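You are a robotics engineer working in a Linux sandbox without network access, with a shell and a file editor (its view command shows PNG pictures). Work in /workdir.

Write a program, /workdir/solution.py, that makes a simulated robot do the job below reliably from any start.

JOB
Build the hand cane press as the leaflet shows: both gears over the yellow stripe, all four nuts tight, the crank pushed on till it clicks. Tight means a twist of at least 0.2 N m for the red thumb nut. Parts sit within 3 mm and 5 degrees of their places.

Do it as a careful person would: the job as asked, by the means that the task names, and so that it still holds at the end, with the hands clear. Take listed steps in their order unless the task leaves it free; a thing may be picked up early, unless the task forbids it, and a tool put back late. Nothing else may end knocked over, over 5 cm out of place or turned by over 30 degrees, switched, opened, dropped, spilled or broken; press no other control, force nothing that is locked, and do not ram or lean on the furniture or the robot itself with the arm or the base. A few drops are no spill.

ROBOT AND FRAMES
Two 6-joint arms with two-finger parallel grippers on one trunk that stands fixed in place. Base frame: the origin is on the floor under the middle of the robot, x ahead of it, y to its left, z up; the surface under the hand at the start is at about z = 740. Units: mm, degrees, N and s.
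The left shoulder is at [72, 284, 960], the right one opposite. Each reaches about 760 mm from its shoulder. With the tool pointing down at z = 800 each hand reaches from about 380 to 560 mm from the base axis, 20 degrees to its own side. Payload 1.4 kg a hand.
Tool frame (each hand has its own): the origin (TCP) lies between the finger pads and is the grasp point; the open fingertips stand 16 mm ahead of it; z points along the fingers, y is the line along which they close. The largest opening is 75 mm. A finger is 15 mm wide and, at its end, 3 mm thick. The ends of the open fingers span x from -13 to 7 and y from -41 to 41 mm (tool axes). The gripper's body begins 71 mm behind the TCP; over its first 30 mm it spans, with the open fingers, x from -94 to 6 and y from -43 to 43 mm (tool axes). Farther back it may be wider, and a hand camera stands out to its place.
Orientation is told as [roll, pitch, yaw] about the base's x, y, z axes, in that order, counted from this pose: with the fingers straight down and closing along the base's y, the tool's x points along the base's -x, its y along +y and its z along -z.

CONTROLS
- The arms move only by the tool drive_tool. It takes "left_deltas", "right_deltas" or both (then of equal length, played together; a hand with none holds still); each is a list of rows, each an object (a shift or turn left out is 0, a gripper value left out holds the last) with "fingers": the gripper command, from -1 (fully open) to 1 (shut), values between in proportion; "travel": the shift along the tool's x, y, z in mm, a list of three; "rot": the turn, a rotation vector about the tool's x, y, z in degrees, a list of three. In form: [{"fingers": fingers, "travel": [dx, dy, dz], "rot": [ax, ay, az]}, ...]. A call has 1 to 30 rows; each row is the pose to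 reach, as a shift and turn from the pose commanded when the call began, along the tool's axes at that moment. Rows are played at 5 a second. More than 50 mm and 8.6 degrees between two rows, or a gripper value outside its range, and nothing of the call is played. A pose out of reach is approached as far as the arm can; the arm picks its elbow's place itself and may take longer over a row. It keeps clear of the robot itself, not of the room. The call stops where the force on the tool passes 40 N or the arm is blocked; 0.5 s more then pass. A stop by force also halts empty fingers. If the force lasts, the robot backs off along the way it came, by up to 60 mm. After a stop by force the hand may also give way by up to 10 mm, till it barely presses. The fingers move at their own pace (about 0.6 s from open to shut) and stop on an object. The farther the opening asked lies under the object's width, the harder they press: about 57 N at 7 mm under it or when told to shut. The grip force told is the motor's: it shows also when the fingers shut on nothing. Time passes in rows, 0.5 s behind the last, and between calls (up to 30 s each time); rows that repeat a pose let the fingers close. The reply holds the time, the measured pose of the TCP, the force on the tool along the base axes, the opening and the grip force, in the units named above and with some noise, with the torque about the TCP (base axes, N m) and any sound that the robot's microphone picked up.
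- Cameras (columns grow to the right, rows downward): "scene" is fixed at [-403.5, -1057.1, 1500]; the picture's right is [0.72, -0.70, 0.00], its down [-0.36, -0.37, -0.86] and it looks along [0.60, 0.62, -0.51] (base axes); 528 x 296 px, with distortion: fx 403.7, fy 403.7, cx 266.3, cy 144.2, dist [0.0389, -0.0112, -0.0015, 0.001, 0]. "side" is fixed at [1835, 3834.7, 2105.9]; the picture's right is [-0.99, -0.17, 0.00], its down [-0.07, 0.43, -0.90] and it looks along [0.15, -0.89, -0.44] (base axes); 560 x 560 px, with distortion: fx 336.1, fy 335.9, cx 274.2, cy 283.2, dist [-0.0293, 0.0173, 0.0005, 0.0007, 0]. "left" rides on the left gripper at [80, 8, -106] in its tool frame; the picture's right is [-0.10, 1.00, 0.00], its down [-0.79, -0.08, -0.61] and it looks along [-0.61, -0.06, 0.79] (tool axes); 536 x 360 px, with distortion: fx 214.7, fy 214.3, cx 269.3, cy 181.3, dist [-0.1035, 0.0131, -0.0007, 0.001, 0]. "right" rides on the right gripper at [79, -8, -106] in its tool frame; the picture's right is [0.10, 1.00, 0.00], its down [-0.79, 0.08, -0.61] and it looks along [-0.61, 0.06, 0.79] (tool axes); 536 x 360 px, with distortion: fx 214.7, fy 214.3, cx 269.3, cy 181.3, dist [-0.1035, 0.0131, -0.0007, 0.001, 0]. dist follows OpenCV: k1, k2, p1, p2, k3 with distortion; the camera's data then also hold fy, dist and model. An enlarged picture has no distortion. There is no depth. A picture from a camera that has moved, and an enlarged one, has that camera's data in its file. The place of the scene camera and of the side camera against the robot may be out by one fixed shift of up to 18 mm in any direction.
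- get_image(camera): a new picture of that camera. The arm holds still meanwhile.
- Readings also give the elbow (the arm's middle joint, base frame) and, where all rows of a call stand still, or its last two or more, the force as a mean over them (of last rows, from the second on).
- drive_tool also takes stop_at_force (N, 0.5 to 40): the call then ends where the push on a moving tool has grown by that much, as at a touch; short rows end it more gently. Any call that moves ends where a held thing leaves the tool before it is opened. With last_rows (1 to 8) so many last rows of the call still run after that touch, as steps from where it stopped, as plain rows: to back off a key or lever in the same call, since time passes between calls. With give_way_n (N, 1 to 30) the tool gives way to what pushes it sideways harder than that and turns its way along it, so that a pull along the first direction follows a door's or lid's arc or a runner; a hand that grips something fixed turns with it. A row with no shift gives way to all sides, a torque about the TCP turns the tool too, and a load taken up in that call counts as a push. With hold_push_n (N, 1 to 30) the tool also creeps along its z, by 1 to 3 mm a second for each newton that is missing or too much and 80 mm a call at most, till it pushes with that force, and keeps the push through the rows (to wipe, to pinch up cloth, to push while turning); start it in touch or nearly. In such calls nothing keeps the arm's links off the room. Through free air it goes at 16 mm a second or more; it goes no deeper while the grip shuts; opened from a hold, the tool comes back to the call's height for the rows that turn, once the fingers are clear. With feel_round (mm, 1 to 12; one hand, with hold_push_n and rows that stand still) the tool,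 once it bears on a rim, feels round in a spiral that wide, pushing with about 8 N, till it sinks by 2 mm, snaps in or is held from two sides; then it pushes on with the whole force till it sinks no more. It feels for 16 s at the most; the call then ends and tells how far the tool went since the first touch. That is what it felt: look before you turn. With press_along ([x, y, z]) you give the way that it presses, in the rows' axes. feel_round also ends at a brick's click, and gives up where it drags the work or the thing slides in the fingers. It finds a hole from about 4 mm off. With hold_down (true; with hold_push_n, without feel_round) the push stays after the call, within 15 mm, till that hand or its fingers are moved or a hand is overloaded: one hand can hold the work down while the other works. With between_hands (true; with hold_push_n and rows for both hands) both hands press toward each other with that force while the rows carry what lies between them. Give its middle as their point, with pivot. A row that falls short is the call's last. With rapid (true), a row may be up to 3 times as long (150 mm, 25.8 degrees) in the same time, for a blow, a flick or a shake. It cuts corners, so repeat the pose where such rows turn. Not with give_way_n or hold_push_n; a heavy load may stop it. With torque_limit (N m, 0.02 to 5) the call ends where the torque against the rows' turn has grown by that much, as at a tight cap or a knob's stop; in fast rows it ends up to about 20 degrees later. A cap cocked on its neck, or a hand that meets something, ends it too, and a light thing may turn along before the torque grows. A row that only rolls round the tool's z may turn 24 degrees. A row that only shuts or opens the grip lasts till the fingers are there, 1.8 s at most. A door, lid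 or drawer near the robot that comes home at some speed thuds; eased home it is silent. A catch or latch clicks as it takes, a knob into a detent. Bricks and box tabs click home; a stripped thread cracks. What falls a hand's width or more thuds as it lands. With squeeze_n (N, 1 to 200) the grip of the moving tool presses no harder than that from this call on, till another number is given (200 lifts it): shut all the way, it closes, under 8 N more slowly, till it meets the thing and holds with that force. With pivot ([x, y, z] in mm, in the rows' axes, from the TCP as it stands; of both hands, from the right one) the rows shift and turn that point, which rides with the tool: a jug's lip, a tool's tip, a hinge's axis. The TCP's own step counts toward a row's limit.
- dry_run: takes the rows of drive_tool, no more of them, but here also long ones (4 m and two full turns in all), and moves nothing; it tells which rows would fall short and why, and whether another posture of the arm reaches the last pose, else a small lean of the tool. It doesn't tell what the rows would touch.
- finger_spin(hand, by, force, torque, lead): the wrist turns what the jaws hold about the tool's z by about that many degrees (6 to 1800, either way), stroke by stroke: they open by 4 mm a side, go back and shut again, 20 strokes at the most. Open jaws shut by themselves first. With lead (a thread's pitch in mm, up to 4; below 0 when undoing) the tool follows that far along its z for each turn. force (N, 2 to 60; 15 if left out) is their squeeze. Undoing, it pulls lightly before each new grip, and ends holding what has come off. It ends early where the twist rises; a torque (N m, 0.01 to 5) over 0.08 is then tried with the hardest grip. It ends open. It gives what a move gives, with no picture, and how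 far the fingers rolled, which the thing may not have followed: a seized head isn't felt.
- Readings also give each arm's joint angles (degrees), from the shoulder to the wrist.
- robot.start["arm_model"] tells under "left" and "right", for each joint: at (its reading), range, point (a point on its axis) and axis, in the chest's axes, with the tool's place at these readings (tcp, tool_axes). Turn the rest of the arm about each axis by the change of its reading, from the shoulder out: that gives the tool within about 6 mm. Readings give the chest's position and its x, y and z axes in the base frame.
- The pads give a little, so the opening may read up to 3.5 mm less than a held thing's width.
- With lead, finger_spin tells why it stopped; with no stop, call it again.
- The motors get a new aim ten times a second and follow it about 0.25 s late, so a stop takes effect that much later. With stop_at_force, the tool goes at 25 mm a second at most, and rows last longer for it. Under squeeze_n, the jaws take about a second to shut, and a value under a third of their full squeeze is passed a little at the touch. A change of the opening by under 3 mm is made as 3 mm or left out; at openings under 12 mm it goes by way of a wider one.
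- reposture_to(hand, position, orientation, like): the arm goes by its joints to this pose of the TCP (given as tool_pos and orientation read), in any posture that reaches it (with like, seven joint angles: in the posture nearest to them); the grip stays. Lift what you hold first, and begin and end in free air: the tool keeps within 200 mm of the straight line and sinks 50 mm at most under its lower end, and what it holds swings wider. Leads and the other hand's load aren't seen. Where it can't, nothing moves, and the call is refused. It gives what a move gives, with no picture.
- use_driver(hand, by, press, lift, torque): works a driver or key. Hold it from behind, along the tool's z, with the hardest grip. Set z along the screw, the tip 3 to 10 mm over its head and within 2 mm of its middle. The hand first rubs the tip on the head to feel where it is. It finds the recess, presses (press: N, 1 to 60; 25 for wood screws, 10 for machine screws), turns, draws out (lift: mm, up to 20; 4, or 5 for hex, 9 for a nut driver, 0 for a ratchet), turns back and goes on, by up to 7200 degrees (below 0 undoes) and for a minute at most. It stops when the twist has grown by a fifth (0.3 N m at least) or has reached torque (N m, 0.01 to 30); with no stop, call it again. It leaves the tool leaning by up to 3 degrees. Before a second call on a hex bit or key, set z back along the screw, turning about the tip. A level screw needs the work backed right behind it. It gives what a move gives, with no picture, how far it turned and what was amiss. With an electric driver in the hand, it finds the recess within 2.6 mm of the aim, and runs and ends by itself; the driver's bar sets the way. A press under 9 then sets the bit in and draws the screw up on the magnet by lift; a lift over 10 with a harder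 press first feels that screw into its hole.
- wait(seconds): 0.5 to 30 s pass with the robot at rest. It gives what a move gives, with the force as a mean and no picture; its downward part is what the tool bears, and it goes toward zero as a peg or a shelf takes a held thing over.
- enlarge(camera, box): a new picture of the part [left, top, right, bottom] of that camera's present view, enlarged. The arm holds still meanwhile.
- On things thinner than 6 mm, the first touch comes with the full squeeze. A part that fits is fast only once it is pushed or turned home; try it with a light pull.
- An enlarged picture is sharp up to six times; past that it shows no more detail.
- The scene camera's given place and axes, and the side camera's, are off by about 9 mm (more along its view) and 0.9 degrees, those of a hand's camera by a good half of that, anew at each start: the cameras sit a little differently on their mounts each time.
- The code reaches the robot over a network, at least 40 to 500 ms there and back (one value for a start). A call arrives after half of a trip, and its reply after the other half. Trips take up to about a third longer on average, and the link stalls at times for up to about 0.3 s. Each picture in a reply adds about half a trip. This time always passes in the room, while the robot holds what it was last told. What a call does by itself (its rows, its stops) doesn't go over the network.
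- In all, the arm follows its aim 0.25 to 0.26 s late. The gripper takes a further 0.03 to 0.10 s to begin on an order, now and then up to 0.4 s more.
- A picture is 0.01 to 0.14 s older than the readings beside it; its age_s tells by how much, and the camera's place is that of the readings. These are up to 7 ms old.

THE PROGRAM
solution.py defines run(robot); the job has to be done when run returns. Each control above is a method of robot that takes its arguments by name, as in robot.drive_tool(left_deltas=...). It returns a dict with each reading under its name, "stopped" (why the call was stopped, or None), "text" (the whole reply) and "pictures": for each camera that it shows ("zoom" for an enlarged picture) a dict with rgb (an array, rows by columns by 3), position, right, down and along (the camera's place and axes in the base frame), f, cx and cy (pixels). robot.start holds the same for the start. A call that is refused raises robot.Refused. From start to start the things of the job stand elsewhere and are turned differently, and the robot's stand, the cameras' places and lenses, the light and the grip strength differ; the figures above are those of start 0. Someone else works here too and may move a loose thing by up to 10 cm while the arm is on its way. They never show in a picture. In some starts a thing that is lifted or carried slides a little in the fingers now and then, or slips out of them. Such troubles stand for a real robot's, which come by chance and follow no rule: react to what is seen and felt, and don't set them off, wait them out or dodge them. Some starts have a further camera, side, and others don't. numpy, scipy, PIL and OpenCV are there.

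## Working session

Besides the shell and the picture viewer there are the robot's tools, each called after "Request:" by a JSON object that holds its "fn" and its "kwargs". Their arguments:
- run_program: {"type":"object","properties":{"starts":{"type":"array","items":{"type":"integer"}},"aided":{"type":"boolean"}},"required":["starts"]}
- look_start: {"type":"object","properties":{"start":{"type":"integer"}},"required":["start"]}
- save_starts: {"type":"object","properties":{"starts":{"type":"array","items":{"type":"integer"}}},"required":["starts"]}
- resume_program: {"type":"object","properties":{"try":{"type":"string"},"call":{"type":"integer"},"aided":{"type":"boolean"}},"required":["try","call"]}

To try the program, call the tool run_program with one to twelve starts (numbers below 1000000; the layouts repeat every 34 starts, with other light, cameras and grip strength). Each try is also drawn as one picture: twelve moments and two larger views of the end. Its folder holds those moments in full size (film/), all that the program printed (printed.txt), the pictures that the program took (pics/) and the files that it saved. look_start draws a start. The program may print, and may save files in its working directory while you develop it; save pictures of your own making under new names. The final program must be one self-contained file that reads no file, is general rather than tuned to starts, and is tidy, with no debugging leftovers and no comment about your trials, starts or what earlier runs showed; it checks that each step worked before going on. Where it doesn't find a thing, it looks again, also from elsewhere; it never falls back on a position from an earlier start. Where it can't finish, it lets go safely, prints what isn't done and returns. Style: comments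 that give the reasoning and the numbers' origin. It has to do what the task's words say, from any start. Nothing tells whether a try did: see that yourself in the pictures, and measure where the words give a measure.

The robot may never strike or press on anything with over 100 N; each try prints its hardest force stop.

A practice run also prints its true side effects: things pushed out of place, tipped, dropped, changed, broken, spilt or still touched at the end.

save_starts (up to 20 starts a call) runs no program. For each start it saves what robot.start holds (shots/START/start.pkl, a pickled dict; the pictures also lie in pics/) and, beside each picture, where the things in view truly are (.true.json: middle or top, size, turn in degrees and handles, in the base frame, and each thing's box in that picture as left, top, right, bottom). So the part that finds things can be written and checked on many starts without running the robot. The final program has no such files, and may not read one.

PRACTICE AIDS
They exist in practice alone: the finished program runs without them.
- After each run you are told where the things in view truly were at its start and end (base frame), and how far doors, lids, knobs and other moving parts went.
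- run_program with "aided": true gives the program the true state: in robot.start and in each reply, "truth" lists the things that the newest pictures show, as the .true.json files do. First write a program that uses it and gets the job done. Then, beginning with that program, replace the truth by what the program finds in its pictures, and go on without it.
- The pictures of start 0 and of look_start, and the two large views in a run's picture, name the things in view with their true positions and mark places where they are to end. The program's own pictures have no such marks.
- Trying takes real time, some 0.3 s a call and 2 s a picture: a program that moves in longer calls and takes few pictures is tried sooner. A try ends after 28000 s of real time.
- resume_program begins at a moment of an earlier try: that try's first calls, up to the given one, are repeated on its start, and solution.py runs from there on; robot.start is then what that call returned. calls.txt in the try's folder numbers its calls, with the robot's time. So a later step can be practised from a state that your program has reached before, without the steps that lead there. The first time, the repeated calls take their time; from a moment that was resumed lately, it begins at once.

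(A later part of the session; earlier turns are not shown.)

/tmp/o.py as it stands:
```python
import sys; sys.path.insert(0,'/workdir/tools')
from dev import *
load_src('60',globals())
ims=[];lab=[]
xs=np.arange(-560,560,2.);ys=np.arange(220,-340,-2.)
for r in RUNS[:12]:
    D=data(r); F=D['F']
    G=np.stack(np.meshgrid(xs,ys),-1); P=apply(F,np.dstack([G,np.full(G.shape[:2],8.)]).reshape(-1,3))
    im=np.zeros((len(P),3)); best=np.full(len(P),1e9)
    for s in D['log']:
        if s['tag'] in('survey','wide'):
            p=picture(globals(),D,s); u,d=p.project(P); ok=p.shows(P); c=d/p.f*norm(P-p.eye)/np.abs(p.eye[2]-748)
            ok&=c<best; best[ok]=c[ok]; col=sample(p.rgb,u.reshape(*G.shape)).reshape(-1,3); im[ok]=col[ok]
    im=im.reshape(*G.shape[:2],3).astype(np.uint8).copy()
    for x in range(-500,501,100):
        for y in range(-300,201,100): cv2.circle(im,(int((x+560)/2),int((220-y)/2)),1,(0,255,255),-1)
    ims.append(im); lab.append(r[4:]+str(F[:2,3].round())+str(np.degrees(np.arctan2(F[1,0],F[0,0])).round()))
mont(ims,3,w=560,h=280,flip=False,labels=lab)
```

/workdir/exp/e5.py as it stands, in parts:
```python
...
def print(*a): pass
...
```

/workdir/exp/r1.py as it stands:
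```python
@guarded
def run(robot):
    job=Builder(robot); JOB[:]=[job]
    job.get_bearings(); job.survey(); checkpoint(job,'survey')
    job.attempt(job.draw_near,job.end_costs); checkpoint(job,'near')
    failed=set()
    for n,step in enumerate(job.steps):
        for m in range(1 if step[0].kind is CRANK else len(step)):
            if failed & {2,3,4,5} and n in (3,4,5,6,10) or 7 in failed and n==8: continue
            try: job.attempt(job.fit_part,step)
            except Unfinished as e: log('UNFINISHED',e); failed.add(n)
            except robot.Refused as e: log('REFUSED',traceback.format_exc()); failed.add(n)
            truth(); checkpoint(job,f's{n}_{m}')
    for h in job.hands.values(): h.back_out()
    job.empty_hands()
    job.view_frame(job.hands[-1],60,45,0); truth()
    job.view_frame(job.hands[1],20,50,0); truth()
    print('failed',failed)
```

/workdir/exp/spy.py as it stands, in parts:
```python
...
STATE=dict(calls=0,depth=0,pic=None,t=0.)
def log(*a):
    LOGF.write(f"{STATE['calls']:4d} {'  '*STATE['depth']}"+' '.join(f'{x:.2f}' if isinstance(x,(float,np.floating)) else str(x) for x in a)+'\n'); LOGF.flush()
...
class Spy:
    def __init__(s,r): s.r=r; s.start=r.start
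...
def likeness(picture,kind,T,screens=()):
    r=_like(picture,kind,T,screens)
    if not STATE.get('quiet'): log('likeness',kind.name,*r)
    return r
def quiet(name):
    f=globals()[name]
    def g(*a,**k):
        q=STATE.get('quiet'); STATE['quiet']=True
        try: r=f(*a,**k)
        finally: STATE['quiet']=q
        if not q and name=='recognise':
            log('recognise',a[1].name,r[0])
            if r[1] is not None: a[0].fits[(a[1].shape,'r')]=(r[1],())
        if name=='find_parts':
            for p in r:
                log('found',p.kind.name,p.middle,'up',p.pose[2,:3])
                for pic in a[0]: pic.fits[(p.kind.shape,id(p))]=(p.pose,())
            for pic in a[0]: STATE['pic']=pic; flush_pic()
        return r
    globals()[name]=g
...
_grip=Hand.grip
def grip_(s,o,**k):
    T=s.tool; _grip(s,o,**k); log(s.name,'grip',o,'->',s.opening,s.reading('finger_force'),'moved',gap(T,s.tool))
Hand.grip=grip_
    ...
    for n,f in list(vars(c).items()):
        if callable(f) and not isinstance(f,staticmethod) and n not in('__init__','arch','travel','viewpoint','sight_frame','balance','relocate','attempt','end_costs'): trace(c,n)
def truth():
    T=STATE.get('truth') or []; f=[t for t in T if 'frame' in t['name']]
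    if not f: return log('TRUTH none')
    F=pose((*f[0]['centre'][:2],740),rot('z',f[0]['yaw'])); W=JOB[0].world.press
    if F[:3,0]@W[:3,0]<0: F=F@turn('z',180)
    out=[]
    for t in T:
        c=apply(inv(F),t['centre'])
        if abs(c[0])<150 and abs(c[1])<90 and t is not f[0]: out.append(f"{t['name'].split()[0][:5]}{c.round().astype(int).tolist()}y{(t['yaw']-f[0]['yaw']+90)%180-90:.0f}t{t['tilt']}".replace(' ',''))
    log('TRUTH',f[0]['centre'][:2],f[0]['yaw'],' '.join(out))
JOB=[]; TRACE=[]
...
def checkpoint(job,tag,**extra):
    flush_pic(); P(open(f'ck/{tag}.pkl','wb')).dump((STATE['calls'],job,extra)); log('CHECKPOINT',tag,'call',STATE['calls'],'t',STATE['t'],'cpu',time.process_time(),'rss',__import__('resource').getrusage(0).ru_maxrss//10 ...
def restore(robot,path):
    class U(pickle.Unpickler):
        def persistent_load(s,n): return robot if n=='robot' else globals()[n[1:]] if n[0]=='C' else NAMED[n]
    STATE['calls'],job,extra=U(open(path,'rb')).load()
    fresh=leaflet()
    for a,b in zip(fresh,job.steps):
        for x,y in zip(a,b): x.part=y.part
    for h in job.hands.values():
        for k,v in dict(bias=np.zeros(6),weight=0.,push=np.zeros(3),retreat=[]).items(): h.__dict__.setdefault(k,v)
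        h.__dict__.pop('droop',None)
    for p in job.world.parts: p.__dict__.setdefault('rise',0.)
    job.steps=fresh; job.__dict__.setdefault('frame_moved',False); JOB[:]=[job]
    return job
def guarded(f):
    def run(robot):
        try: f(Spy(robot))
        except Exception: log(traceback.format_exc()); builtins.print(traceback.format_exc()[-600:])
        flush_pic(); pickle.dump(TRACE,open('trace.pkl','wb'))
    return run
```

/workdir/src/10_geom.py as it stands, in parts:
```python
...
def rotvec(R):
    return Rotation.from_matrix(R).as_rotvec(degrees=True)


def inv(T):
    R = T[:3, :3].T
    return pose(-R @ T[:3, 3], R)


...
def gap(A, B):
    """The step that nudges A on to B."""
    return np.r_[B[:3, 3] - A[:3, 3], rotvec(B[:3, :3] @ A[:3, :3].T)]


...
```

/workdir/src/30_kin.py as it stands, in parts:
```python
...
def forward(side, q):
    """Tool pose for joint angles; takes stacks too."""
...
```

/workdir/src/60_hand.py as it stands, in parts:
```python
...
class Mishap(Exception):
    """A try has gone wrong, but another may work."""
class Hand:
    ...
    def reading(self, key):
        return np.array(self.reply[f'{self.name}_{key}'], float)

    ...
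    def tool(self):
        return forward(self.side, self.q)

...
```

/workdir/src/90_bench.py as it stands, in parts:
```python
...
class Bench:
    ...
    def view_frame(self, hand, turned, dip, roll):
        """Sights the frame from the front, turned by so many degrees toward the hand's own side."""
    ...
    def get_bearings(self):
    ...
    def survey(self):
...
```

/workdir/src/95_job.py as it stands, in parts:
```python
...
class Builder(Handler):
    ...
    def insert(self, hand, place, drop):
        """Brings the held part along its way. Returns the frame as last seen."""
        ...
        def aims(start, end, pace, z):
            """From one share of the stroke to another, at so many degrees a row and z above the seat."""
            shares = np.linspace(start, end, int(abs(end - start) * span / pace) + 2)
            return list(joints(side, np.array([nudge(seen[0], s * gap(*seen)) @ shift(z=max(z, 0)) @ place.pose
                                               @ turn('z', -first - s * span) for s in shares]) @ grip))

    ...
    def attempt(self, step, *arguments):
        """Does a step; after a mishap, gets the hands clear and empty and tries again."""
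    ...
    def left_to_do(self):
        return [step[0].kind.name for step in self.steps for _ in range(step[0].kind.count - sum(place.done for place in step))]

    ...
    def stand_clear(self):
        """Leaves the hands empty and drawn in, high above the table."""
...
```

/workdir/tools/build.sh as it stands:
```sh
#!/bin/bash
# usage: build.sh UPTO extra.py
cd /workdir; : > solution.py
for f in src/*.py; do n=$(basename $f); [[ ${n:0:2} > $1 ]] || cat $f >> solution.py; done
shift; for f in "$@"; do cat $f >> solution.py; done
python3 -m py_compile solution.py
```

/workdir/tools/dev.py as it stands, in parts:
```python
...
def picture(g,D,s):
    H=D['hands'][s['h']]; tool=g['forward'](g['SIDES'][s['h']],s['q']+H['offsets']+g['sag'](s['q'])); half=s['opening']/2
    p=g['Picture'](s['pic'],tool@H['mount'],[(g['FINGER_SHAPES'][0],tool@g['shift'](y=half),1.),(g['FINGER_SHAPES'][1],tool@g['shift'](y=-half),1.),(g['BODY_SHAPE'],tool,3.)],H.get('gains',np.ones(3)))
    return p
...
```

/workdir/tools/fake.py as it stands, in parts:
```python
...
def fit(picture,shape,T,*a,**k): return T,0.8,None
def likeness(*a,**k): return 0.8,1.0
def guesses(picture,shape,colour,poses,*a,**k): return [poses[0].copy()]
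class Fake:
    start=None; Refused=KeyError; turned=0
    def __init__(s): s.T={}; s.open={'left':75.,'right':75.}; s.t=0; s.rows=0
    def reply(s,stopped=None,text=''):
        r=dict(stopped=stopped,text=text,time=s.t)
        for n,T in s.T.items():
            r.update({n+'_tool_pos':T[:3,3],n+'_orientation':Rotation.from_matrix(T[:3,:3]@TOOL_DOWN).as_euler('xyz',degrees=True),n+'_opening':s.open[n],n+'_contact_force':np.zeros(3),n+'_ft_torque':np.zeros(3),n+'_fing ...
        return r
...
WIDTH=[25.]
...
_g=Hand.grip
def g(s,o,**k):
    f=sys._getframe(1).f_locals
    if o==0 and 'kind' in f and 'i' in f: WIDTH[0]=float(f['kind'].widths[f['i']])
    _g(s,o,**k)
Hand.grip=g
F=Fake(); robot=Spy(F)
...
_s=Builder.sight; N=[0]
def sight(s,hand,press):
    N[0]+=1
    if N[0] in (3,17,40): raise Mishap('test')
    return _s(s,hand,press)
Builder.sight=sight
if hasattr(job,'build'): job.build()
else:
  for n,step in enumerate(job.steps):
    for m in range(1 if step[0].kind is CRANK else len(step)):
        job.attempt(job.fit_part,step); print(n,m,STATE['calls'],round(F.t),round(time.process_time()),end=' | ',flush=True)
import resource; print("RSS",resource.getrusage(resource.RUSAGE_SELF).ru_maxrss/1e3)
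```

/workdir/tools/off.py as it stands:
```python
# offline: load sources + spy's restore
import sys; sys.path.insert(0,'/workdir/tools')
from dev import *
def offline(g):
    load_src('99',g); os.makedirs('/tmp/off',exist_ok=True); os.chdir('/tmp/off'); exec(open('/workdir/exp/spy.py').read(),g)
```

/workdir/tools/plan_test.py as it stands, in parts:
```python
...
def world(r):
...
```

```bash
cd /workdir && cat > tools/ed.py <<'E'
def path(p): return '/workdir/'+p if '/' in p else '/workdir/src/'+p
def sub(p,a,b):
    p=path(p); s=open(p).read(); assert a in s,(p,a); open(p,'w').write(s.replace(a,b))
def between(p,a,b,new):
    p=path(p); s=open(p).read(); i=s.index(a); j=s.index(b,i) if b else len(s); open(p,'w').write(s[:i]+new+s[j:])
E
python3 - <<'E'
import sys; sys.path.insert(0,'tools')
from ed import *
f='exp/spy.py'
sub(f,"def quiet(name):","""_best=best_fit
def best_fit(picture,kind,starts,stiffness,mm,screens=()):
    q=STATE.get('quiet'); STATE['quiet']=True
    try: r=_best(picture,kind,starts,stiffness,mm,screens)
    finally: STATE['quiet']=q
    if not q and hasattr(picture,'fits'):
        key=(kind.shape,tuple(np.round(r[2][:3,3]/40)))
        picture.scores=getattr(picture,'scores',{})
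        if r[0]>picture.scores.get(key,-1): picture.scores[key]=r[0]; picture.fits[key]=(r[2],screens)
        log('best',kind.name,r[0],r[1],gap(starts[0],r[2]))
    return r
def _mishap(s,*a):
    Exception.__init__(s,*a); log('MISHAP',*a)
Mishap.__init__=_mishap
def quiet(name):""")
sub(f,"def grip_(s,o,**k):\n    T=s.tool; _grip(s,o,**k);","def grip_(s,o,*a,**k):\n    T=s.tool; _grip(s,o,*a,**k);")
sub(f,"'relocate','attempt','end_costs'","'relocate','attempt','end_costs','fit_frame','build','left_to_do','check_way'")
sub(f,"def truth():","""def held_log(name):
    f=getattr(Builder,name)
    def g(s,hand,*a,**k):
        r=None
        try: r=f(s,hand,*a,**k); return r
        finally:
            if hand.part:
                press=r if isinstance(r,np.ndarray) else a[1] if name=='push_on' else None
                if press is not None:
                    T=inv(press)@hand.tool@hand.held; log('HELD',name,T[:3,3],rotvec(T[:3,:3]),'F',hand.reading('contact_force'))
    setattr(Builder,name,g)
for n in ('insert','push_on','line_up'): held_log(n)
def truth():""")
sub(f,"""        for x,y in zip(a,b): x.part=y.part
""","""        for x,y in zip(a,b): x.part=y.part; x.done=getattr(y,'done',y.part is not None)
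""")
sub(f,"retreat=[])","retreat=[],clicked=False)")
sub(f,"job.steps=fresh;","job.world.hands=job.hands; job.world.__dict__.setdefault('missed',[]); job.__dict__.setdefault('doubts',[]); job.steps=fresh;")
sub(f,"def guarded(f):","""_play=Hand.play
def play_(s,aims,*a,**k):
    r=_play(s,aims,*a,**k)
    if STATE.get('where') in('screw_down','tighten'): log('play',len(aims),k,r,'M',s.reading('ft_torque').round(2).tolist(),'F',s.reading('contact_force'),'lag',gap(s.tool,forward(s.side,aims[-1])))
    return r
Hand.play=play_
def guarded(f):""")
open('exp/r1.py','w').write('''@guarded
def run(robot):
    job=Builder(robot); JOB[:]=[job]
    job.get_bearings(); job.survey(); checkpoint(job,'survey')
    job.attempt(job.draw_near,job.end_costs); checkpoint(job,'near')
    failed=set()
    for n in ORDER:
        step=job.steps[n]
        for m in range(step[0].kind.count):
            if failed & {2,3,4,5} and n in (3,4,5,6,10) or 7 in failed and n==8: continue
            try: job.attempt(job.fit_one,step)
            except Unfinished as e: log('UNFINISHED',e); failed.add(n)
            truth(); checkpoint(job,f's{n}_{m}')
    job.stand_clear()
    job.view_frame(job.hands[-1],60,45,0); truth()
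    job.view_frame(job.hands[1],20,50,0); truth()
    print('failed',failed,'doubts',job.doubts)
''')
f='tools/fake.py'
sub(f,"def likeness(*a,**k): return 0.8,1.0","def likeness(*a,**k): return 0.8,1.0\noutline_likeness=likeness\ndef best_fit(p,k,starts,*a,**kk): return 0.9,1.0,starts[0].copy()\nHand.touches=lambda *a: True")
sub(f,"n+'_ft_torque':np.zeros(3)","n+'_ft_torque':np.array([0,0,.5*(np.random.rand()<.3)])")
sub(f,"def g(s,o,**k):","def g(s,o,*a,**k):")
sub(f,"    _g(s,o,**k)","    elif o==0: WIDTH[0]=25.\n    _g(s,o,*a,**k)")
sub(f,"def sight(s,hand,press):","def sight(s,hand,press,*a):")
sub(f,"return _s(s,hand,press)","return _s(s,hand,press,*a)")
between(f,"if hasattr(job,'build')","import resource","""for n,step in enumerate(job.steps):
    for m in range(step[0].kind.count):
        job.attempt(job.fit_one,step); print(n,m,STATE['calls'],round(F.t),round(time.process_time()),end=' | ',flush=True)
job.stand_clear(); print(job.left_to_do())
""")
E
time python3 tools/fake.py 2>&1 | tail -20
```

```text
0 0 195 95 4 | 1 0 241 141 5 | 2 0 295 206 7 | 2 1 352 277 10 | 3 0 445 389 12 | 4 0 481 429 13 | 4 1 580 543 16 | 5 0 639 605 18 | 6 0 666 635 19 | 6 1 728 716 21 | 7 0 761 751 21 | 7 1 792 786 21 | 8 0 908 950 23 | 8 1 1029 1106 25 | 8 2 1149 1287 26 | 8 3 1286 1489 28 | 9 0 1311 1520 28 | 10 0 1358 1578 31 | []
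RSS 177.344
real	0m31.731s
user	0m30.571s
sys	0m0.891s
```

```bash
cd /workdir && echo "ORDER=(0,1,2,3,4,5,6,7,9,10)" > exp/o.py && tools/build.sh 99 exp/spy.py exp/o.py exp/r1.py
```

```text
(no output)
```

Request:
{"fn": "run_program", "kwargs": {"starts": [6,7,8,11,13,14,15,16,18,19], "aided": true}}

```text
start 6: the program ran to its end; ended at 1081 s after 731 calls; force stops 0; side effects: none; picture: runs/026_start6/film.png
truly, at the start (base frame, mm): short-shafted roller middle [599.0, 357.0, 780.0], turned -69.0 degrees; hand press frame middle [612.0, 88.0, 831.0], turned -90.0 degrees; long-shafted roller middle [690.0, 363.0, 780.0], turned -158.0 degrees; juice pan middle [428.0, 419.0, 761.0], turned 17.0 degrees; pulp strainer middle [536.0, 264.0, 758.0], turned -78.0 degrees; feed plate middle [447.0, 316.0, 760.0], turned -78.0 degrees; brass bearing block middle [474.0, -91.0, 762.0], turned -67.0 degrees; white spacer block middle [532.0, -75.0, 775.0], turned -18.0 degrees; black top block middle [414.0, -89.0, 761.0], turned 29.0 degrees; clamp bridge middle [664.0, -80.0, 755.0], turned -90.0 degrees; brass bearing block middle [534.0, -226.0, 762.0], turned 54.0 degrees; white spacer block middle [510.0, -147.0, 775.0], turned 149.0 degrees; black top block middle [431.0, -155.0, 761.0], turned -90.0 degrees; clamp bridge middle [664.0, -155.0, 755.0], turned -90.0 degrees; red thumb nut middle [413.0, -254.0, 756.0], turned 167.0 degrees; red thumb nut middle [435.0, -206.0, 756.0], turned -139.0 degrees
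truly, at the end (base frame, mm): short-shafted roller middle [449.0, 99.0, 812.0], turned -178.0 degrees; hand press frame middle [449.0, 91.0, 831.0], turned -88.0 degrees; long-shafted roller middle [449.0, 86.0, 866.0], turned -178.0 degrees; juice pan middle [449.0, 93.0, 768.0], turned -88.0 degrees; pulp strainer middle [447.0, 93.0, 769.0], turned -88.0 degrees; feed plate middle [390.0, 90.0, 840.0], turned -88.0 degrees; brass bearing block middle [451.0, 27.0, 799.0], turned -88.0 degrees; white spacer block middle [451.0, 27.0, 840.0], turned -88.0 degrees; black top block middle [451.0, 27.0, 880.0], turned 92.0 degrees; clamp bridge middle [446.0, 154.0, 901.0], turned -88.0 degrees; brass bearing block middle [447.0, 156.0, 799.0], turned 92.0 degrees; white spacer block middle [446.0, 155.0, 840.0], turned 92.0 degrees; black top block middle [447.0, 155.0, 880.0], turned -88.0 degrees; clamp bridge middle [452.0, 27.0, 901.0], turned -87.0 degrees; red thumb nut middle [413.0, -254.0, 756.0], turned 167.0 degrees; red thumb nut middle [435.0, -206.0, 756.0], turned -139.0 degrees
failed {10} doubts ['pan']

start 7: the program ran to its end; ended at 1515 s after 940 calls; force stops 0; side effects: none; picture: runs/026_start7/film.png
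truly, at the start (base frame, mm): short-shafted roller middle [553.0, 319.0, 780.0], turned -49.0 degrees; hand press frame middle [551.0, 29.0, 831.0], turned -89.0 degrees; long-shafted roller middle [643.0, 306.0, 780.0], turned -40.0 degrees; juice pan middle [431.0, 426.0, 761.0], turned 139.0 degrees; pulp strainer middle [472.0, 241.0, 758.0], turned -90.0 degrees; feed plate middle [335.0, 289.0, 752.0], turned 92.0 degrees; brass bearing block middle [456.0, -130.0, 762.0], turned -90.0 degrees; white spacer block middle [531.0, -130.0, 775.0], turned -90.0 degrees; black top block middle [366.0, -107.0, 761.0], turned 10.0 degrees; clamp bridge middle [614.0, -130.0, 755.0], turned -90.0 degrees; brass bearing block middle [456.0, -205.0, 762.0], turned -90.0 degrees; white spacer block middle [502.0, -180.0, 775.0], turned -30.0 degrees; black top block middle [379.0, -200.0, 761.0], turned 108.0 degrees; clamp bridge middle [614.0, -205.0, 755.0], turned -90.0 degrees; red thumb nut middle [381.0, -267.0, 756.0], turned -90.0 degrees; red thumb nut middle [411.0, -257.0, 756.0], turned -57.0 degrees
truly, at the end (base frame, mm): short-shafted roller middle [442.0, 35.0, 812.0], turned -177.0 degrees; hand press frame middle [443.0, 27.0, 831.0], turned -87.0 degrees; long-shafted roller middle [443.0, 24.0, 866.0], turned -178.0 degrees; juice pan middle [443.0, 28.0, 768.0], turned 93.0 degrees; pulp strainer middle [442.0, 28.0, 769.0], turned -87.0 degrees; feed plate middle [384.0, 24.0, 840.0], turned 93.0 degrees; brass bearing block middle [446.0, -38.0, 799.0], turned -87.0 degrees; white spacer block middle [440.0, 91.0, 840.0], turned -88.0 degrees; black top block middle [440.0, 91.0, 880.0], turned 92.0 degrees; clamp bridge middle [446.0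, -37.0, 901.0], turned -86.0 degrees; brass bearing block middle [440.0, 91.0, 799.0], turned -87.0 degrees; white spacer block middle [445.0, -38.0, 840.0], turned -88.0 degrees; black top block middle [445.0, -37.0, 880.0], turned 92.0 degrees; clamp bridge middle [439.0, 90.0, 901.0], turned -87.0 degrees; red thumb nut middle [381.0, -267.0, 756.0], turned -90.0 degrees; red thumb nut middle [411.0, -257.0, 756.0], turned -57.0 degrees
failed {10} doubts []

start 8: the program ran to its end; ended at 1366 s after 923 calls; force stops 0; side effects: none; picture: runs/026_start8/film.png
truly, at the start (base frame, mm): short-shafted roller middle [599.0, 307.0, 780.0], turned -120.0 degrees; hand press frame middle [613.0, 40.0, 831.0], turned -90.0 degrees; long-shafted roller middle [690.0, 313.0, 780.0], turned -122.0 degrees; juice pan middle [478.0, 376.0, 761.0], turned 86.0 degrees; pulp strainer middle [536.0, 214.0, 758.0], turned -78.0 degrees; feed plate middle [405.0, 278.0, 757.0], turned -77.0 degrees; brass bearing block middle [467.0, -121.0, 762.0], turned 25.0 degrees; white spacer block middle [581.0, -130.0, 775.0], turned -90.0 degrees; black top block middle [406.0, -140.0, 761.0], turned 43.0 degrees; clamp bridge middle [625.0, -127.0, 755.0], turned 22.0 degrees; brass bearing block middle [512.0, -225.0, 762.0], turned -168.0 degrees; white spacer block middle [512.0, -281.0, 775.0], turned 1.0 degrees; black top block middle [454.0, -185.0, 761.0], turned -153.0 degrees; clamp bridge middle [664.0, -205.0, 755.0], turned -90.0 degrees; red thumb nut middle [463.0, -338.0, 756.0], turned -179.0 degrees; red thumb nut middle [408.0, -247.0, 756.0], turned -44.0 degrees
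truly, at the end (base frame, mm): short-shafted roller middle [444.0, 50.0, 812.0], turned -179.0 degrees; hand press frame middle [445.0, 42.0, 831.0], turned -89.0 degrees; long-shafted roller middle [445.0, 36.0, 866.0], turned -178.0 degrees; juice pan middle [444.0, 42.0, 768.0], turned -89.0 degrees; pulp strainer middle [443.0, 42.0, 769.0], turned -89.0 degrees; feed plate middle [385.0, 41.0, 840.0], turned -89.0 degrees; brass bearing block middle [443.0, 106.0, 799.0], turned -89.0 degrees; white spacer block middle [443.0, 106.0, 840.0], turned -89.0 degrees; black top block middle [446.0, -23.0, 880.0], turned 91.0 degrees; clamp bridge middle [625.0, -127.0, 755.0], turned 22.0 degrees; brass bearing block middle [445.0, -23.0, 799.0], turned 91.0 degrees; white spacer block middle [446.0, -23.0, 840.0], turned -88.0 degrees; black top block middle [443.0, 106.0, 880.0], turned -89.0 degrees; clamp bridge middle [446.0, -23.0, 901.0], turned -89.0 degrees; red thumb nut middle [463.0, -338.0, 756.0], turned -179.0 degrees; red thumb nut middle [408.0, -247.0, 756.0], turned -44.0 degrees
failed {10, 7} doubts []

start 11: the program ran to its end; ended at 1453 s after 1033 calls; force stops 0; side effects: none; picture: runs/026_start11/film.png
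truly, at the start (base frame, mm): short-shafted roller middle [499.0, 457.0, 780.0], turned -112.0 degrees; hand press frame middle [497.0, 181.0, 831.0], turned -89.0 degrees; long-shafted roller middle [590.0, 463.0, 780.0], turned -114.0 degrees; juice pan middle [342.0, 529.0, 761.0], turned -177.0 degrees; pulp strainer middle [436.0, 364.0, 758.0], turned -78.0 degrees; feed plate middle [327.0, 424.0, 760.0], turned -170.0 degrees; brass bearing block middle [395.0, 28.0, 762.0], turned 38.0 degrees; white spacer block middle [481.0, 20.0, 775.0], turned -90.0 degrees; black top block middle [320.0, 51.0, 761.0], turned 171.0 degrees; clamp bridge middle [564.0, 20.0, 755.0], turned -90.0 degrees; brass bearing block middle [485.0, -186.0, 762.0], turned -87.0 degrees; white spacer block middle [548.0, -18.0, 775.0], turned -90.0 degrees; black top block middle [342.0, -34.0, 761.0], turned -134.0 degrees; clamp bridge middle [564.0, -55.0, 755.0], turned -90.0 degrees; red thumb nut middle [310.0, -121.0, 756.0], turned 156.0 degrees; red thumb nut middle [389.0, -117.0, 756.0], turned -90.0 degrees
truly, at the end (base frame, mm): short-shafted roller middle [445.0, 192.0, 812.0], turned 6.0 degrees; hand press frame middle [446.0, 184.0, 831.0], turned -85.0 degrees; long-shafted roller middle [446.0, 181.0, 866.0], turned -175.0 degrees; juice pan middle [444.0, 185.0, 768.0], turned 95.0 degrees; pulp strainer middle [443.0, 184.0, 769.0], turned -85.0 degrees; feed plate middle [387.0, 179.0, 840.0], turned 96.0 degrees; brass bearing block middle [452.0, 120.0, 799.0], turned 96.0 degrees; white spacer block middle [451.0, 120.0, 840.0], turned -85.0 degrees; black top block middle [451.0, 120.0, 880.0], turned -84.0 degrees; clamp bridge middle [451.0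, 121.0, 901.0], turned -84.0 degrees; brass bearing block middle [439.0, 248.0, 799.0], turned -84.0 degrees; white spacer block middle [440.0, 248.0, 840.0], turned -85.0 degrees; black top block middle [439.0, 248.0, 880.0], turned -85.0 degrees; clamp bridge middle [439.0, 248.0, 901.0], turned -84.0 degrees; red thumb nut middle [310.0, -121.0, 756.0], turned 156.0 degrees; red thumb nut middle [389.0, -117.0, 756.0], turned -90.0 degrees
failed {10} doubts []

start 13: the program ran to its end; ended at 1350 s after 1018 calls; force stops 0; side effects: none; picture: runs/026_start13/film.png
truly, at the start (base frame, mm): short-shafted roller middle [547.0, 336.0, 780.0], turned -126.0 degrees; hand press frame middle [563.0, 40.0, 831.0], turned -90.0 degrees; long-shafted roller middle [638.0, 332.0, 780.0], turned -129.0 degrees; juice pan middle [461.0, 384.0, 761.0], turned -84.0 degrees; pulp strainer middle [474.0, 250.0, 758.0], turned -84.0 degrees; feed plate middle [355.0, 367.0, 760.0], turned 80.0 degrees; brass bearing block middle [408.0, -92.0, 762.0], turned -128.0 degrees; white spacer block middle [531.0, -130.0, 775.0], turned -90.0 degrees; black top block middle [362.0, -143.0, 761.0], turned 90.0 degrees; clamp bridge middle [614.0, -130.0, 755.0], turned -90.0 degrees; brass bearing block middle [441.0, -180.0, 762.0], turned -1.0 degrees; white spacer block middle [531.0, -205.0, 775.0], turned -90.0 degrees; black top block middle [381.0, -220.0, 761.0], turned 132.0 degrees; clamp bridge middle [580.0, -205.0, 755.0], turned 159.0 degrees; red thumb nut middle [381.0, -267.0, 756.0], turned -90.0 degrees; red thumb nut middle [439.0, -267.0, 756.0], turned -90.0 degrees
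truly, at the end (base frame, mm): short-shafted roller middle [430.0, 50.0, 812.0], turned -178.0 degrees; hand press frame middle [430.0, 42.0, 831.0], turned -89.0 degrees; long-shafted roller middle [430.0, 38.0, 866.0], turned -178.0 degrees; juice pan middle [429.0, 44.0, 768.0], turned 92.0 degrees; pulp strainer middle [428.0, 45.0, 769.0], turned -88.0 degrees; feed plate middle [370.0, 42.0, 840.0], turned 91.0 degrees; brass bearing block middle [428.0, 107.0, 799.0], turned -89.0 degrees; white spacer block middle [428.0, 107.0, 840.0], turned -89.0 degrees; black top block middle [431.0, -22.0, 880.0], turned 91.0 degrees; clamp bridge middle [430.0, -22.0, 901.0], turned -89.0 degrees; brass bearing block middle [432.0, -21.0, 799.0], turned -88.0 degrees; white spacer block middle [431.0, -22.0, 840.0], turned -89.0 degrees; black top block middle [428.0, 107.0, 880.0], turned 91.0 degrees; clamp bridge middle [427.0, 106.0, 901.0], turned 91.0 degrees; red thumb nut middle [381.0, -267.0, 756.0], turned -90.0 degrees; red thumb nut middle [439.0, -267.0, 756.0], turned -90.0 degrees
failed {10} doubts []

start 14: the program ran to its end; ended at 1026 s after 598 calls; force stops 1, the hardest at 83 N; side effects: none; picture: runs/026_start14/film.png
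truly, at the start (base frame, mm): short-shafted roller middle [599.0, 257.0, 780.0], turned -118.0 degrees; hand press frame middle [613.0, -10.0, 831.0], turned -90.0 degrees; long-shafted roller middle [690.0, 263.0, 780.0], turned -121.0 degrees; juice pan middle [508.0, 295.0, 761.0], turned -78.0 degrees; pulp strainer middle [536.0, 164.0, 758.0], turned -78.0 degrees; feed plate middle [447.0, 217.0, 760.0], turned -78.0 degrees; brass bearing block middle [504.0, -152.0, 762.0], turned 83.0 degrees; white spacer block middle [581.0, -180.0, 775.0], turned -90.0 degrees; black top block middle [476.0, -251.0, 761.0], turned -50.0 degrees; clamp bridge middle [664.0, -180.0, 755.0], turned -90.0 degrees; brass bearing block middle [512.0, -315.0, 762.0], turned -171.0 degrees; white spacer block middle [578.0, -398.0, 771.0], turned 168.0 degrees; black top block middle [410.0, -291.0, 761.0], turned -7.0 degrees; clamp bridge middle [563.0, -300.0, 755.0], turned 169.0 degrees; red thumb nut middle [405.0, -153.0, 756.0], turned -33.0 degrees; red thumb nut middle [458.0, -306.0, 756.0], turned 75.0 degrees
truly, at the end (base frame, mm): short-shafted roller middle [445.0, -2.0, 813.0], turned 179.0 degrees; hand press frame middle [445.0, -11.0, 831.0], turned -91.0 degrees; long-shafted roller middle [691.0, 263.0, 780.0], turned -168.0 degrees; juice pan middle [444.0, -10.0, 768.0], turned -90.0 degrees; pulp strainer middle [443.0, -10.0, 769.0], turned -90.0 degrees; feed plate middle [385.0, -9.0, 840.0], turned -91.0 degrees; brass bearing block middle [445.0, 54.0, 799.0], turned 89.0 degrees; white spacer block middle [443.0, -75.0, 840.0], turned -91.0 degrees; black top block middle [476.0, -251.0, 761.0], turned -50.0 degrees; clamp bridge middle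 [443.0, -76.0, 901.0], turned -91.0 degrees; brass bearing block middle [444.0, -74.0, 799.0], turned 89.0 degrees; white spacer block middle [445.0, 54.0, 840.0], turned -91.0 degrees; black top block middle [410.0, -291.0, 761.0], turned -7.0 degrees; clamp bridge middle [445.0, 53.0, 901.0], turned 89.0 degrees; red thumb nut middle [405.0, -153.0, 756.0], turned -33.0 degrees; red thumb nut middle [458.0, -306.0, 756.0], turned 75.0 degrees
failed {5} doubts []

start 15: the program ran to its end; ended at 2561 s after 1835 calls; force stops 3, the hardest at 62 N; side effects: cp top roller on the floor; picture: runs/026_start15/film.png
truly, at the start (base frame, mm): short-shafted roller middle [648.0, 279.0, 780.0], turned -127.0 degrees; hand press frame middle [663.0, -10.0, 831.0], turned -90.0 degrees; long-shafted roller middle [739.0, 277.0, 780.0], turned -129.0 degrees; juice pan middle [551.0, 321.0, 761.0], turned 95.0 degrees; pulp strainer middle [577.0, 192.0, 758.0], turned -83.0 degrees; feed plate middle [455.0, 278.0, 759.0], turned 61.0 degrees; brass bearing block middle [521.0, -198.0, 762.0], turned 128.0 degrees; white spacer block middle [631.0, -180.0, 775.0], turned -90.0 degrees; black top block middle [504.0, -136.0, 758.0], turned -161.0 degrees; clamp bridge middle [714.0, -178.0, 755.0], turned -145.0 degrees; brass bearing block middle [556.0, -255.0, 762.0], turned -90.0 degrees; white spacer block middle [577.0, -300.0, 775.0], turned -104.0 degrees; black top block middle [481.0, -255.0, 761.0], turned -90.0 degrees; clamp bridge middle [714.0, -255.0, 755.0], turned -90.0 degrees; red thumb nut middle [454.0, -305.0, 756.0], turned -179.0 degrees; red thumb nut middle [539.0, -317.0, 756.0], turned -90.0 degrees
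truly, at the end (base frame, mm): short-shafted roller middle [490.0, -3.0, 812.0], turned 178.0 degrees; hand press frame middle [489.0, -11.0, 831.0], turned -92.0 degrees; long-shafted roller middle [442.0, 774.0, 26.0], turned -142.0 degrees; juice pan middle [551.0, 201.0, 761.0], turned 106.0 degrees; pulp strainer middle [481.0, -6.0, 765.0], turned -91.0 degrees; feed plate middle [431.0, -11.0, 840.0], turned 89.0 degrees; brass bearing block middle [488.0, -76.0, 799.0], turned 88.0 degrees; white spacer block middle [488.0, -76.0, 840.0], turned -92.0 degrees; black top block middle [444.0, 426.0, 753.0], turned -126.0 degrees; clamp bridge middle [716.0, -178.0, 755.0], turned -145.0 degrees; brass bearing block middle [492.0, 53.0, 799.0], turned -92.0 degrees; white spacer block middle [492.0, 53.0, 840.0], turned -92.0 degrees; black top block middle [483.0, -256.0, 761.0], turned -90.0 degrees; clamp bridge middle [488.0, -75.0, 901.0], turned -91.0 degrees; red thumb nut middle [456.0, -306.0, 756.0], turned -179.0 degrees; red thumb nut middle [537.0, -322.0, 756.0], turned -84.0 degrees
failed {0, 5, 7} doubts ['strainer']

start 16: the program ran to its end; ended at 1308 s after 964 calls; force stops 0; side effects: none; picture: runs/026_start16/film.png
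truly, at the start (base frame, mm): short-shafted roller middle [549.0, 357.0, 780.0], turned -118.0 degrees; hand press frame middle [563.0, 90.0, 831.0], turned -90.0 degrees; long-shafted roller middle [640.0, 363.0, 780.0], turned -121.0 degrees; juice pan middle [458.0, 395.0, 761.0], turned -78.0 degrees; pulp strainer middle [486.0, 264.0, 758.0], turned -78.0 degrees; feed plate middle [397.0, 317.0, 760.0], turned -78.0 degrees; brass bearing block middle [422.0, -66.0, 762.0], turned -165.0 degrees; white spacer block middle [531.0, -80.0, 775.0], turned -90.0 degrees; black top block middle [381.0, -80.0, 761.0], turned -90.0 degrees; clamp bridge middle [614.0, -80.0, 755.0], turned -90.0 degrees; brass bearing block middle [456.0, -155.0, 762.0], turned -90.0 degrees; white spacer block middle [531.0, -155.0, 775.0], turned -90.0 degrees; black top block middle [381.0, -155.0, 761.0], turned -90.0 degrees; clamp bridge middle [614.0, -155.0, 755.0], turned -90.0 degrees; red thumb nut middle [381.0, -217.0, 756.0], turned -90.0 degrees; red thumb nut middle [474.0, -41.0, 756.0], turned 83.0 degrees
truly, at the end (base frame, mm): short-shafted roller middle [435.0, 98.0, 812.0], turned -178.0 degrees; hand press frame middle [436.0, 92.0, 831.0], turned -88.0 degrees; long-shafted roller middle [436.0, 87.0, 866.0], turned -178.0 degrees; juice pan middle [437.0, 93.0, 768.0], turned -88.0 degrees; pulp strainer middle [435.0, 93.0, 769.0], turned -88.0 degrees; feed plate middle [377.0, 90.0, 840.0], turned -87.0 degrees; brass bearing block middle [433.0, 156.0, 799.0], turned -88.0 degrees; white spacer block middle [433.0, 156.0, 840.0], turned -88.0 degrees; black top block middle [433.0, 156.0, 880.0], turned -88.0 degrees; clamp bridge middle [433.0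, 155.0, 901.0], turned -88.0 degrees; brass bearing block middle [438.0, 27.0, 799.0], turned -88.0 degrees; white spacer block middle [438.0, 27.0, 840.0], turned -88.0 degrees; black top block middle [438.0, 27.0, 880.0], turned -88.0 degrees; clamp bridge middle [438.0, 28.0, 901.0], turned -89.0 degrees; red thumb nut middle [381.0, -217.0, 756.0], turned -90.0 degrees; red thumb nut middle [474.0, -41.0, 756.0], turned 83.0 degrees
failed {10} doubts []

start 18: the program ran to its end; ended at 1265 s after 821 calls; force stops 0; side effects: none; picture: runs/026_start18/film.png
truly, at the start (base frame, mm): short-shafted roller middle [599.0, 307.0, 780.0], turned -113.0 degrees; hand press frame middle [613.0, 40.0, 831.0], turned -90.0 degrees; long-shafted roller middle [690.0, 313.0, 780.0], turned -115.0 degrees; juice pan middle [463.0, 393.0, 761.0], turned -44.0 degrees; pulp strainer middle [536.0, 214.0, 758.0], turned -78.0 degrees; feed plate middle [447.0, 267.0, 760.0], turned -78.0 degrees; brass bearing block middle [545.0, -109.0, 762.0], turned 122.0 degrees; white spacer block middle [466.0, -74.0, 771.0], turned -8.0 degrees; black top block middle [431.0, -130.0, 761.0], turned -90.0 degrees; clamp bridge middle [664.0, -130.0, 755.0], turned -90.0 degrees; brass bearing block middle [506.0, -205.0, 762.0], turned -90.0 degrees; white spacer block middle [565.0, -191.0, 775.0], turned 101.0 degrees; black top block middle [431.0, -205.0, 761.0], turned -90.0 degrees; clamp bridge middle [662.0, -209.0, 755.0], turned -1.0 degrees; red thumb nut middle [431.0, -267.0, 756.0], turned -90.0 degrees; red thumb nut middle [489.0, -267.0, 756.0], turned -90.0 degrees
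truly, at the end (base frame, mm): short-shafted roller middle [440.0, 48.0, 812.0], turned -179.0 degrees; hand press frame middle [440.0, 40.0, 831.0], turned -89.0 degrees; long-shafted roller middle [441.0, 35.0, 866.0], turned -178.0 degrees; juice pan middle [439.0, 42.0, 768.0], turned -88.0 degrees; pulp strainer middle [438.0, 41.0, 769.0], turned -89.0 degrees; feed plate middle [381.0, 40.0, 840.0], turned -88.0 degrees; brass bearing block middle [438.0, 105.0, 799.0], turned 91.0 degrees; white spacer block middle [438.0, 105.0, 840.0], turned 92.0 degrees; black top block middle [438.0, 105.0, 880.0], turned -88.0 degrees; clamp bridge middle [443.0, -22.0, 901.0], turned -88.0 degrees; brass bearing block middle [442.0, -24.0, 799.0], turned -89.0 degrees; white spacer block middle [443.0, -24.0, 840.0], turned 92.0 degrees; black top block middle [442.0, -24.0, 880.0], turned -89.0 degrees; clamp bridge middle [662.0, -209.0, 755.0], turned -1.0 degrees; red thumb nut middle [431.0, -267.0, 756.0], turned -90.0 degrees; red thumb nut middle [489.0, -267.0, 756.0], turned -90.0 degrees
failed {10, 7} doubts []

start 19: the program ran to its end; ended at 1153 s after 692 calls; force stops 0; side effects: none; picture: runs/026_start19/film.png
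truly, at the start (base frame, mm): short-shafted roller middle [599.0, 307.0, 780.0], turned -118.0 degrees; hand press frame middle [613.0, 40.0, 831.0], turned -90.0 degrees; long-shafted roller middle [690.0, 313.0, 780.0], turned -121.0 degrees; juice pan middle [508.0, 345.0, 761.0], turned -78.0 degrees; pulp strainer middle [536.0, 214.0, 758.0], turned -78.0 degrees; feed plate middle [447.0, 267.0, 760.0], turned -78.0 degrees; brass bearing block middle [507.0, -120.0, 762.0], turned -95.0 degrees; white spacer block middle [581.0, -130.0, 775.0], turned -90.0 degrees; black top block middle [431.0, -130.0, 761.0], turned -90.0 degrees; clamp bridge middle [664.0, -130.0, 755.0], turned -90.0 degrees; brass bearing block middle [557.0, -177.0, 762.0], turned 65.0 degrees; white spacer block middle [548.0, -237.0, 775.0], turned 22.0 degrees; black top block middle [431.0, -205.0, 761.0], turned -90.0 degrees; clamp bridge middle [664.0, -205.0, 755.0], turned -90.0 degrees; red thumb nut middle [416.0, -282.0, 756.0], turned -3.0 degrees; red thumb nut middle [489.0, -267.0, 756.0], turned -90.0 degrees
truly, at the end (base frame, mm): short-shafted roller middle [454.0, 50.0, 812.0], turned -178.0 degrees; hand press frame middle [455.0, 42.0, 831.0], turned -88.0 degrees; long-shafted roller middle [455.0, 37.0, 866.0], turned -178.0 degrees; juice pan middle [454.0, 41.0, 768.0], turned -88.0 degrees; pulp strainer middle [452.0, 42.0, 769.0], turned -88.0 degrees; feed plate middle [396.0, 41.0, 840.0], turned -88.0 degrees; brass bearing block middle [456.0, -23.0, 799.0], turned -88.0 degrees; white spacer block middle [453.0, 106.0, 840.0], turned -88.0 degrees; black top block middle [457.0, -23.0, 880.0], turned -89.0 degrees; clamp bridge middle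 [452.0, 105.0, 901.0], turned -88.0 degrees; brass bearing block middle [452.0, 105.0, 799.0], turned 92.0 degrees; white spacer block middle [457.0, -23.0, 840.0], turned 92.0 degrees; black top block middle [453.0, 105.0, 880.0], turned -88.0 degrees; clamp bridge middle [456.0, -23.0, 901.0], turned -89.0 degrees; red thumb nut middle [416.0, -282.0, 756.0], turned -3.0 degrees; red thumb nut middle [489.0, -267.0, 756.0], turned -90.0 degrees
failed {10} doubts []
```

```bash
cd /workdir && python3 tools/sum.py 026 | sed -E 's/ s[0-9]+_[0-9]@[0-9]+( |$)/ /g; s/ s[0-9]+_[0-9]@[0-9]+( |$)/ /g' | cut -c1-900
```

```text
start6 survey@52 near@88[drag] s0_0@163[snag] s1_0@222[M:slip] s2_1@301[put] s3_0@372[M:frame put] s6_0@504 s9_0@613 s10_0@724[put snap M:click gone miss UNF:no] [] cpu 53.44 rss 388 00:26:18
start7 survey@52 near@83[drag] s1_0@268[miss gone miss snag7] s3_0@404[M:frame put] s6_0@531 s9_0@636 s10_0@924[snap M:click pop put snap M:click pop put miss snap M:click pop put snap M:click pop put M:click put snag M:click put M:click UNF:the] ['put'] cpu 76.55 rss 397 00:41:10
start8 survey@52 near@89[drag] s0_0@194[snag2 M:slid put snag] s2_1@317[put] s3_0@377[snag2] s6_0@504 s6_1@541[snag] s7_1@603[UNF:no] s10_0@907[put snag M:click put snag snap M:click pop put snap M:click pop put snap M:click pop put snap M:click pop put snap M:click pop put snap M:click UNF:the] ['pop', 'put'] cpu 102.04 rss 379 00:39:06
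start11 survey@52 near@79[drag] s2_1@242[put] s4_1@370[snag2] s7_0@481 s10_0@1017[snag6 snap M:click pop put snag2 snap M:click pop put snag3 M:click put snag2 snap M:click pop put snag2 snap M:click pop put snag M:click put snag2 M:click UNF:the] ['put'] cpu 67.88 rss 350 00:44:02
start13 survey@74 near@107[drag] s0_0@254[snag3 M:slid put snag] s1_0@336[snag3] s4_0@466 s6_1@585 s7_1@655[snag] s10_0@1008[snag2 snap M:click pop put snag2 snap M:click pop put snag2 snap M:click pop put snag2 snap M:click pop put snap M:click pop put snag2 snap M:click pop M:slip UNF:the] [] cpu 65.60 rss 494 00:40:48
start14 survey@52 near@89[drag] s2_1@254 s3_0@307[miss] s4_0@361[M:slip put] s5_0@479[miss10 UNF:no] s9_0@591[miss M:slip put M:slip miss] [] cpu 46.45 rss 338 00:23:39
start15 survey@56 near@109[put drag] s0_0@250[put8 miss put UNF:no] s2_1@841[snag14 M:nogo put snag14 M:nogo put] s3_0@905[snag2] s4_0@1187[snag14 M:nogo put] s5_0@1588[snag6 M:slid put miss gone miss4 M:frame put miss gone miss3 put miss2 thud gone miss UNF:no] s7_0@1658[miss5] s7_1@1770[miss put miss2 put miss2 gone miss put2 UNF:no] s9_0@1828[miss] [] cpu 131.80 rss 364 01:03:38
start16 survey@52 near@85[drag] s0_0@145[snag] s1_0@216[snag3] s2_1@288[put] s5_0@428 s6_0@462[miss] s6_1@495[gone miss] s7_1@565[snag2] s10_0@948[snap M:click pop put snap M:click pop put snap M:click pop put snap M:click pop put snap M:click pop put miss put snag2 snap M:click pop put snag6 snap M:click UNF:the] ['pop', 'put'] cpu 71.77 rss 385 00:38:58
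start18 survey@52 near@104[put drag] s2_1@270 s5_0@407 s7_1@514[put UNF:no] s10_0@805[snap M:click pop put snap M:click pop put snag2 snap M:click pop put snap M:click pop put snag2 snap M:click pop put snap M:click pop put snap M:click UNF:the] ['pop', 'put'] cpu 83.66 rss 386 00:36:25
start19 survey@55 near@91[drag] s2_1@259 s3_0@307[snag] s6_0@436 s9_0@535 s10_0@685[put snap M:click gone miss gone miss UNF:no] [] cpu 53.11 rss 396 00:27:57
```

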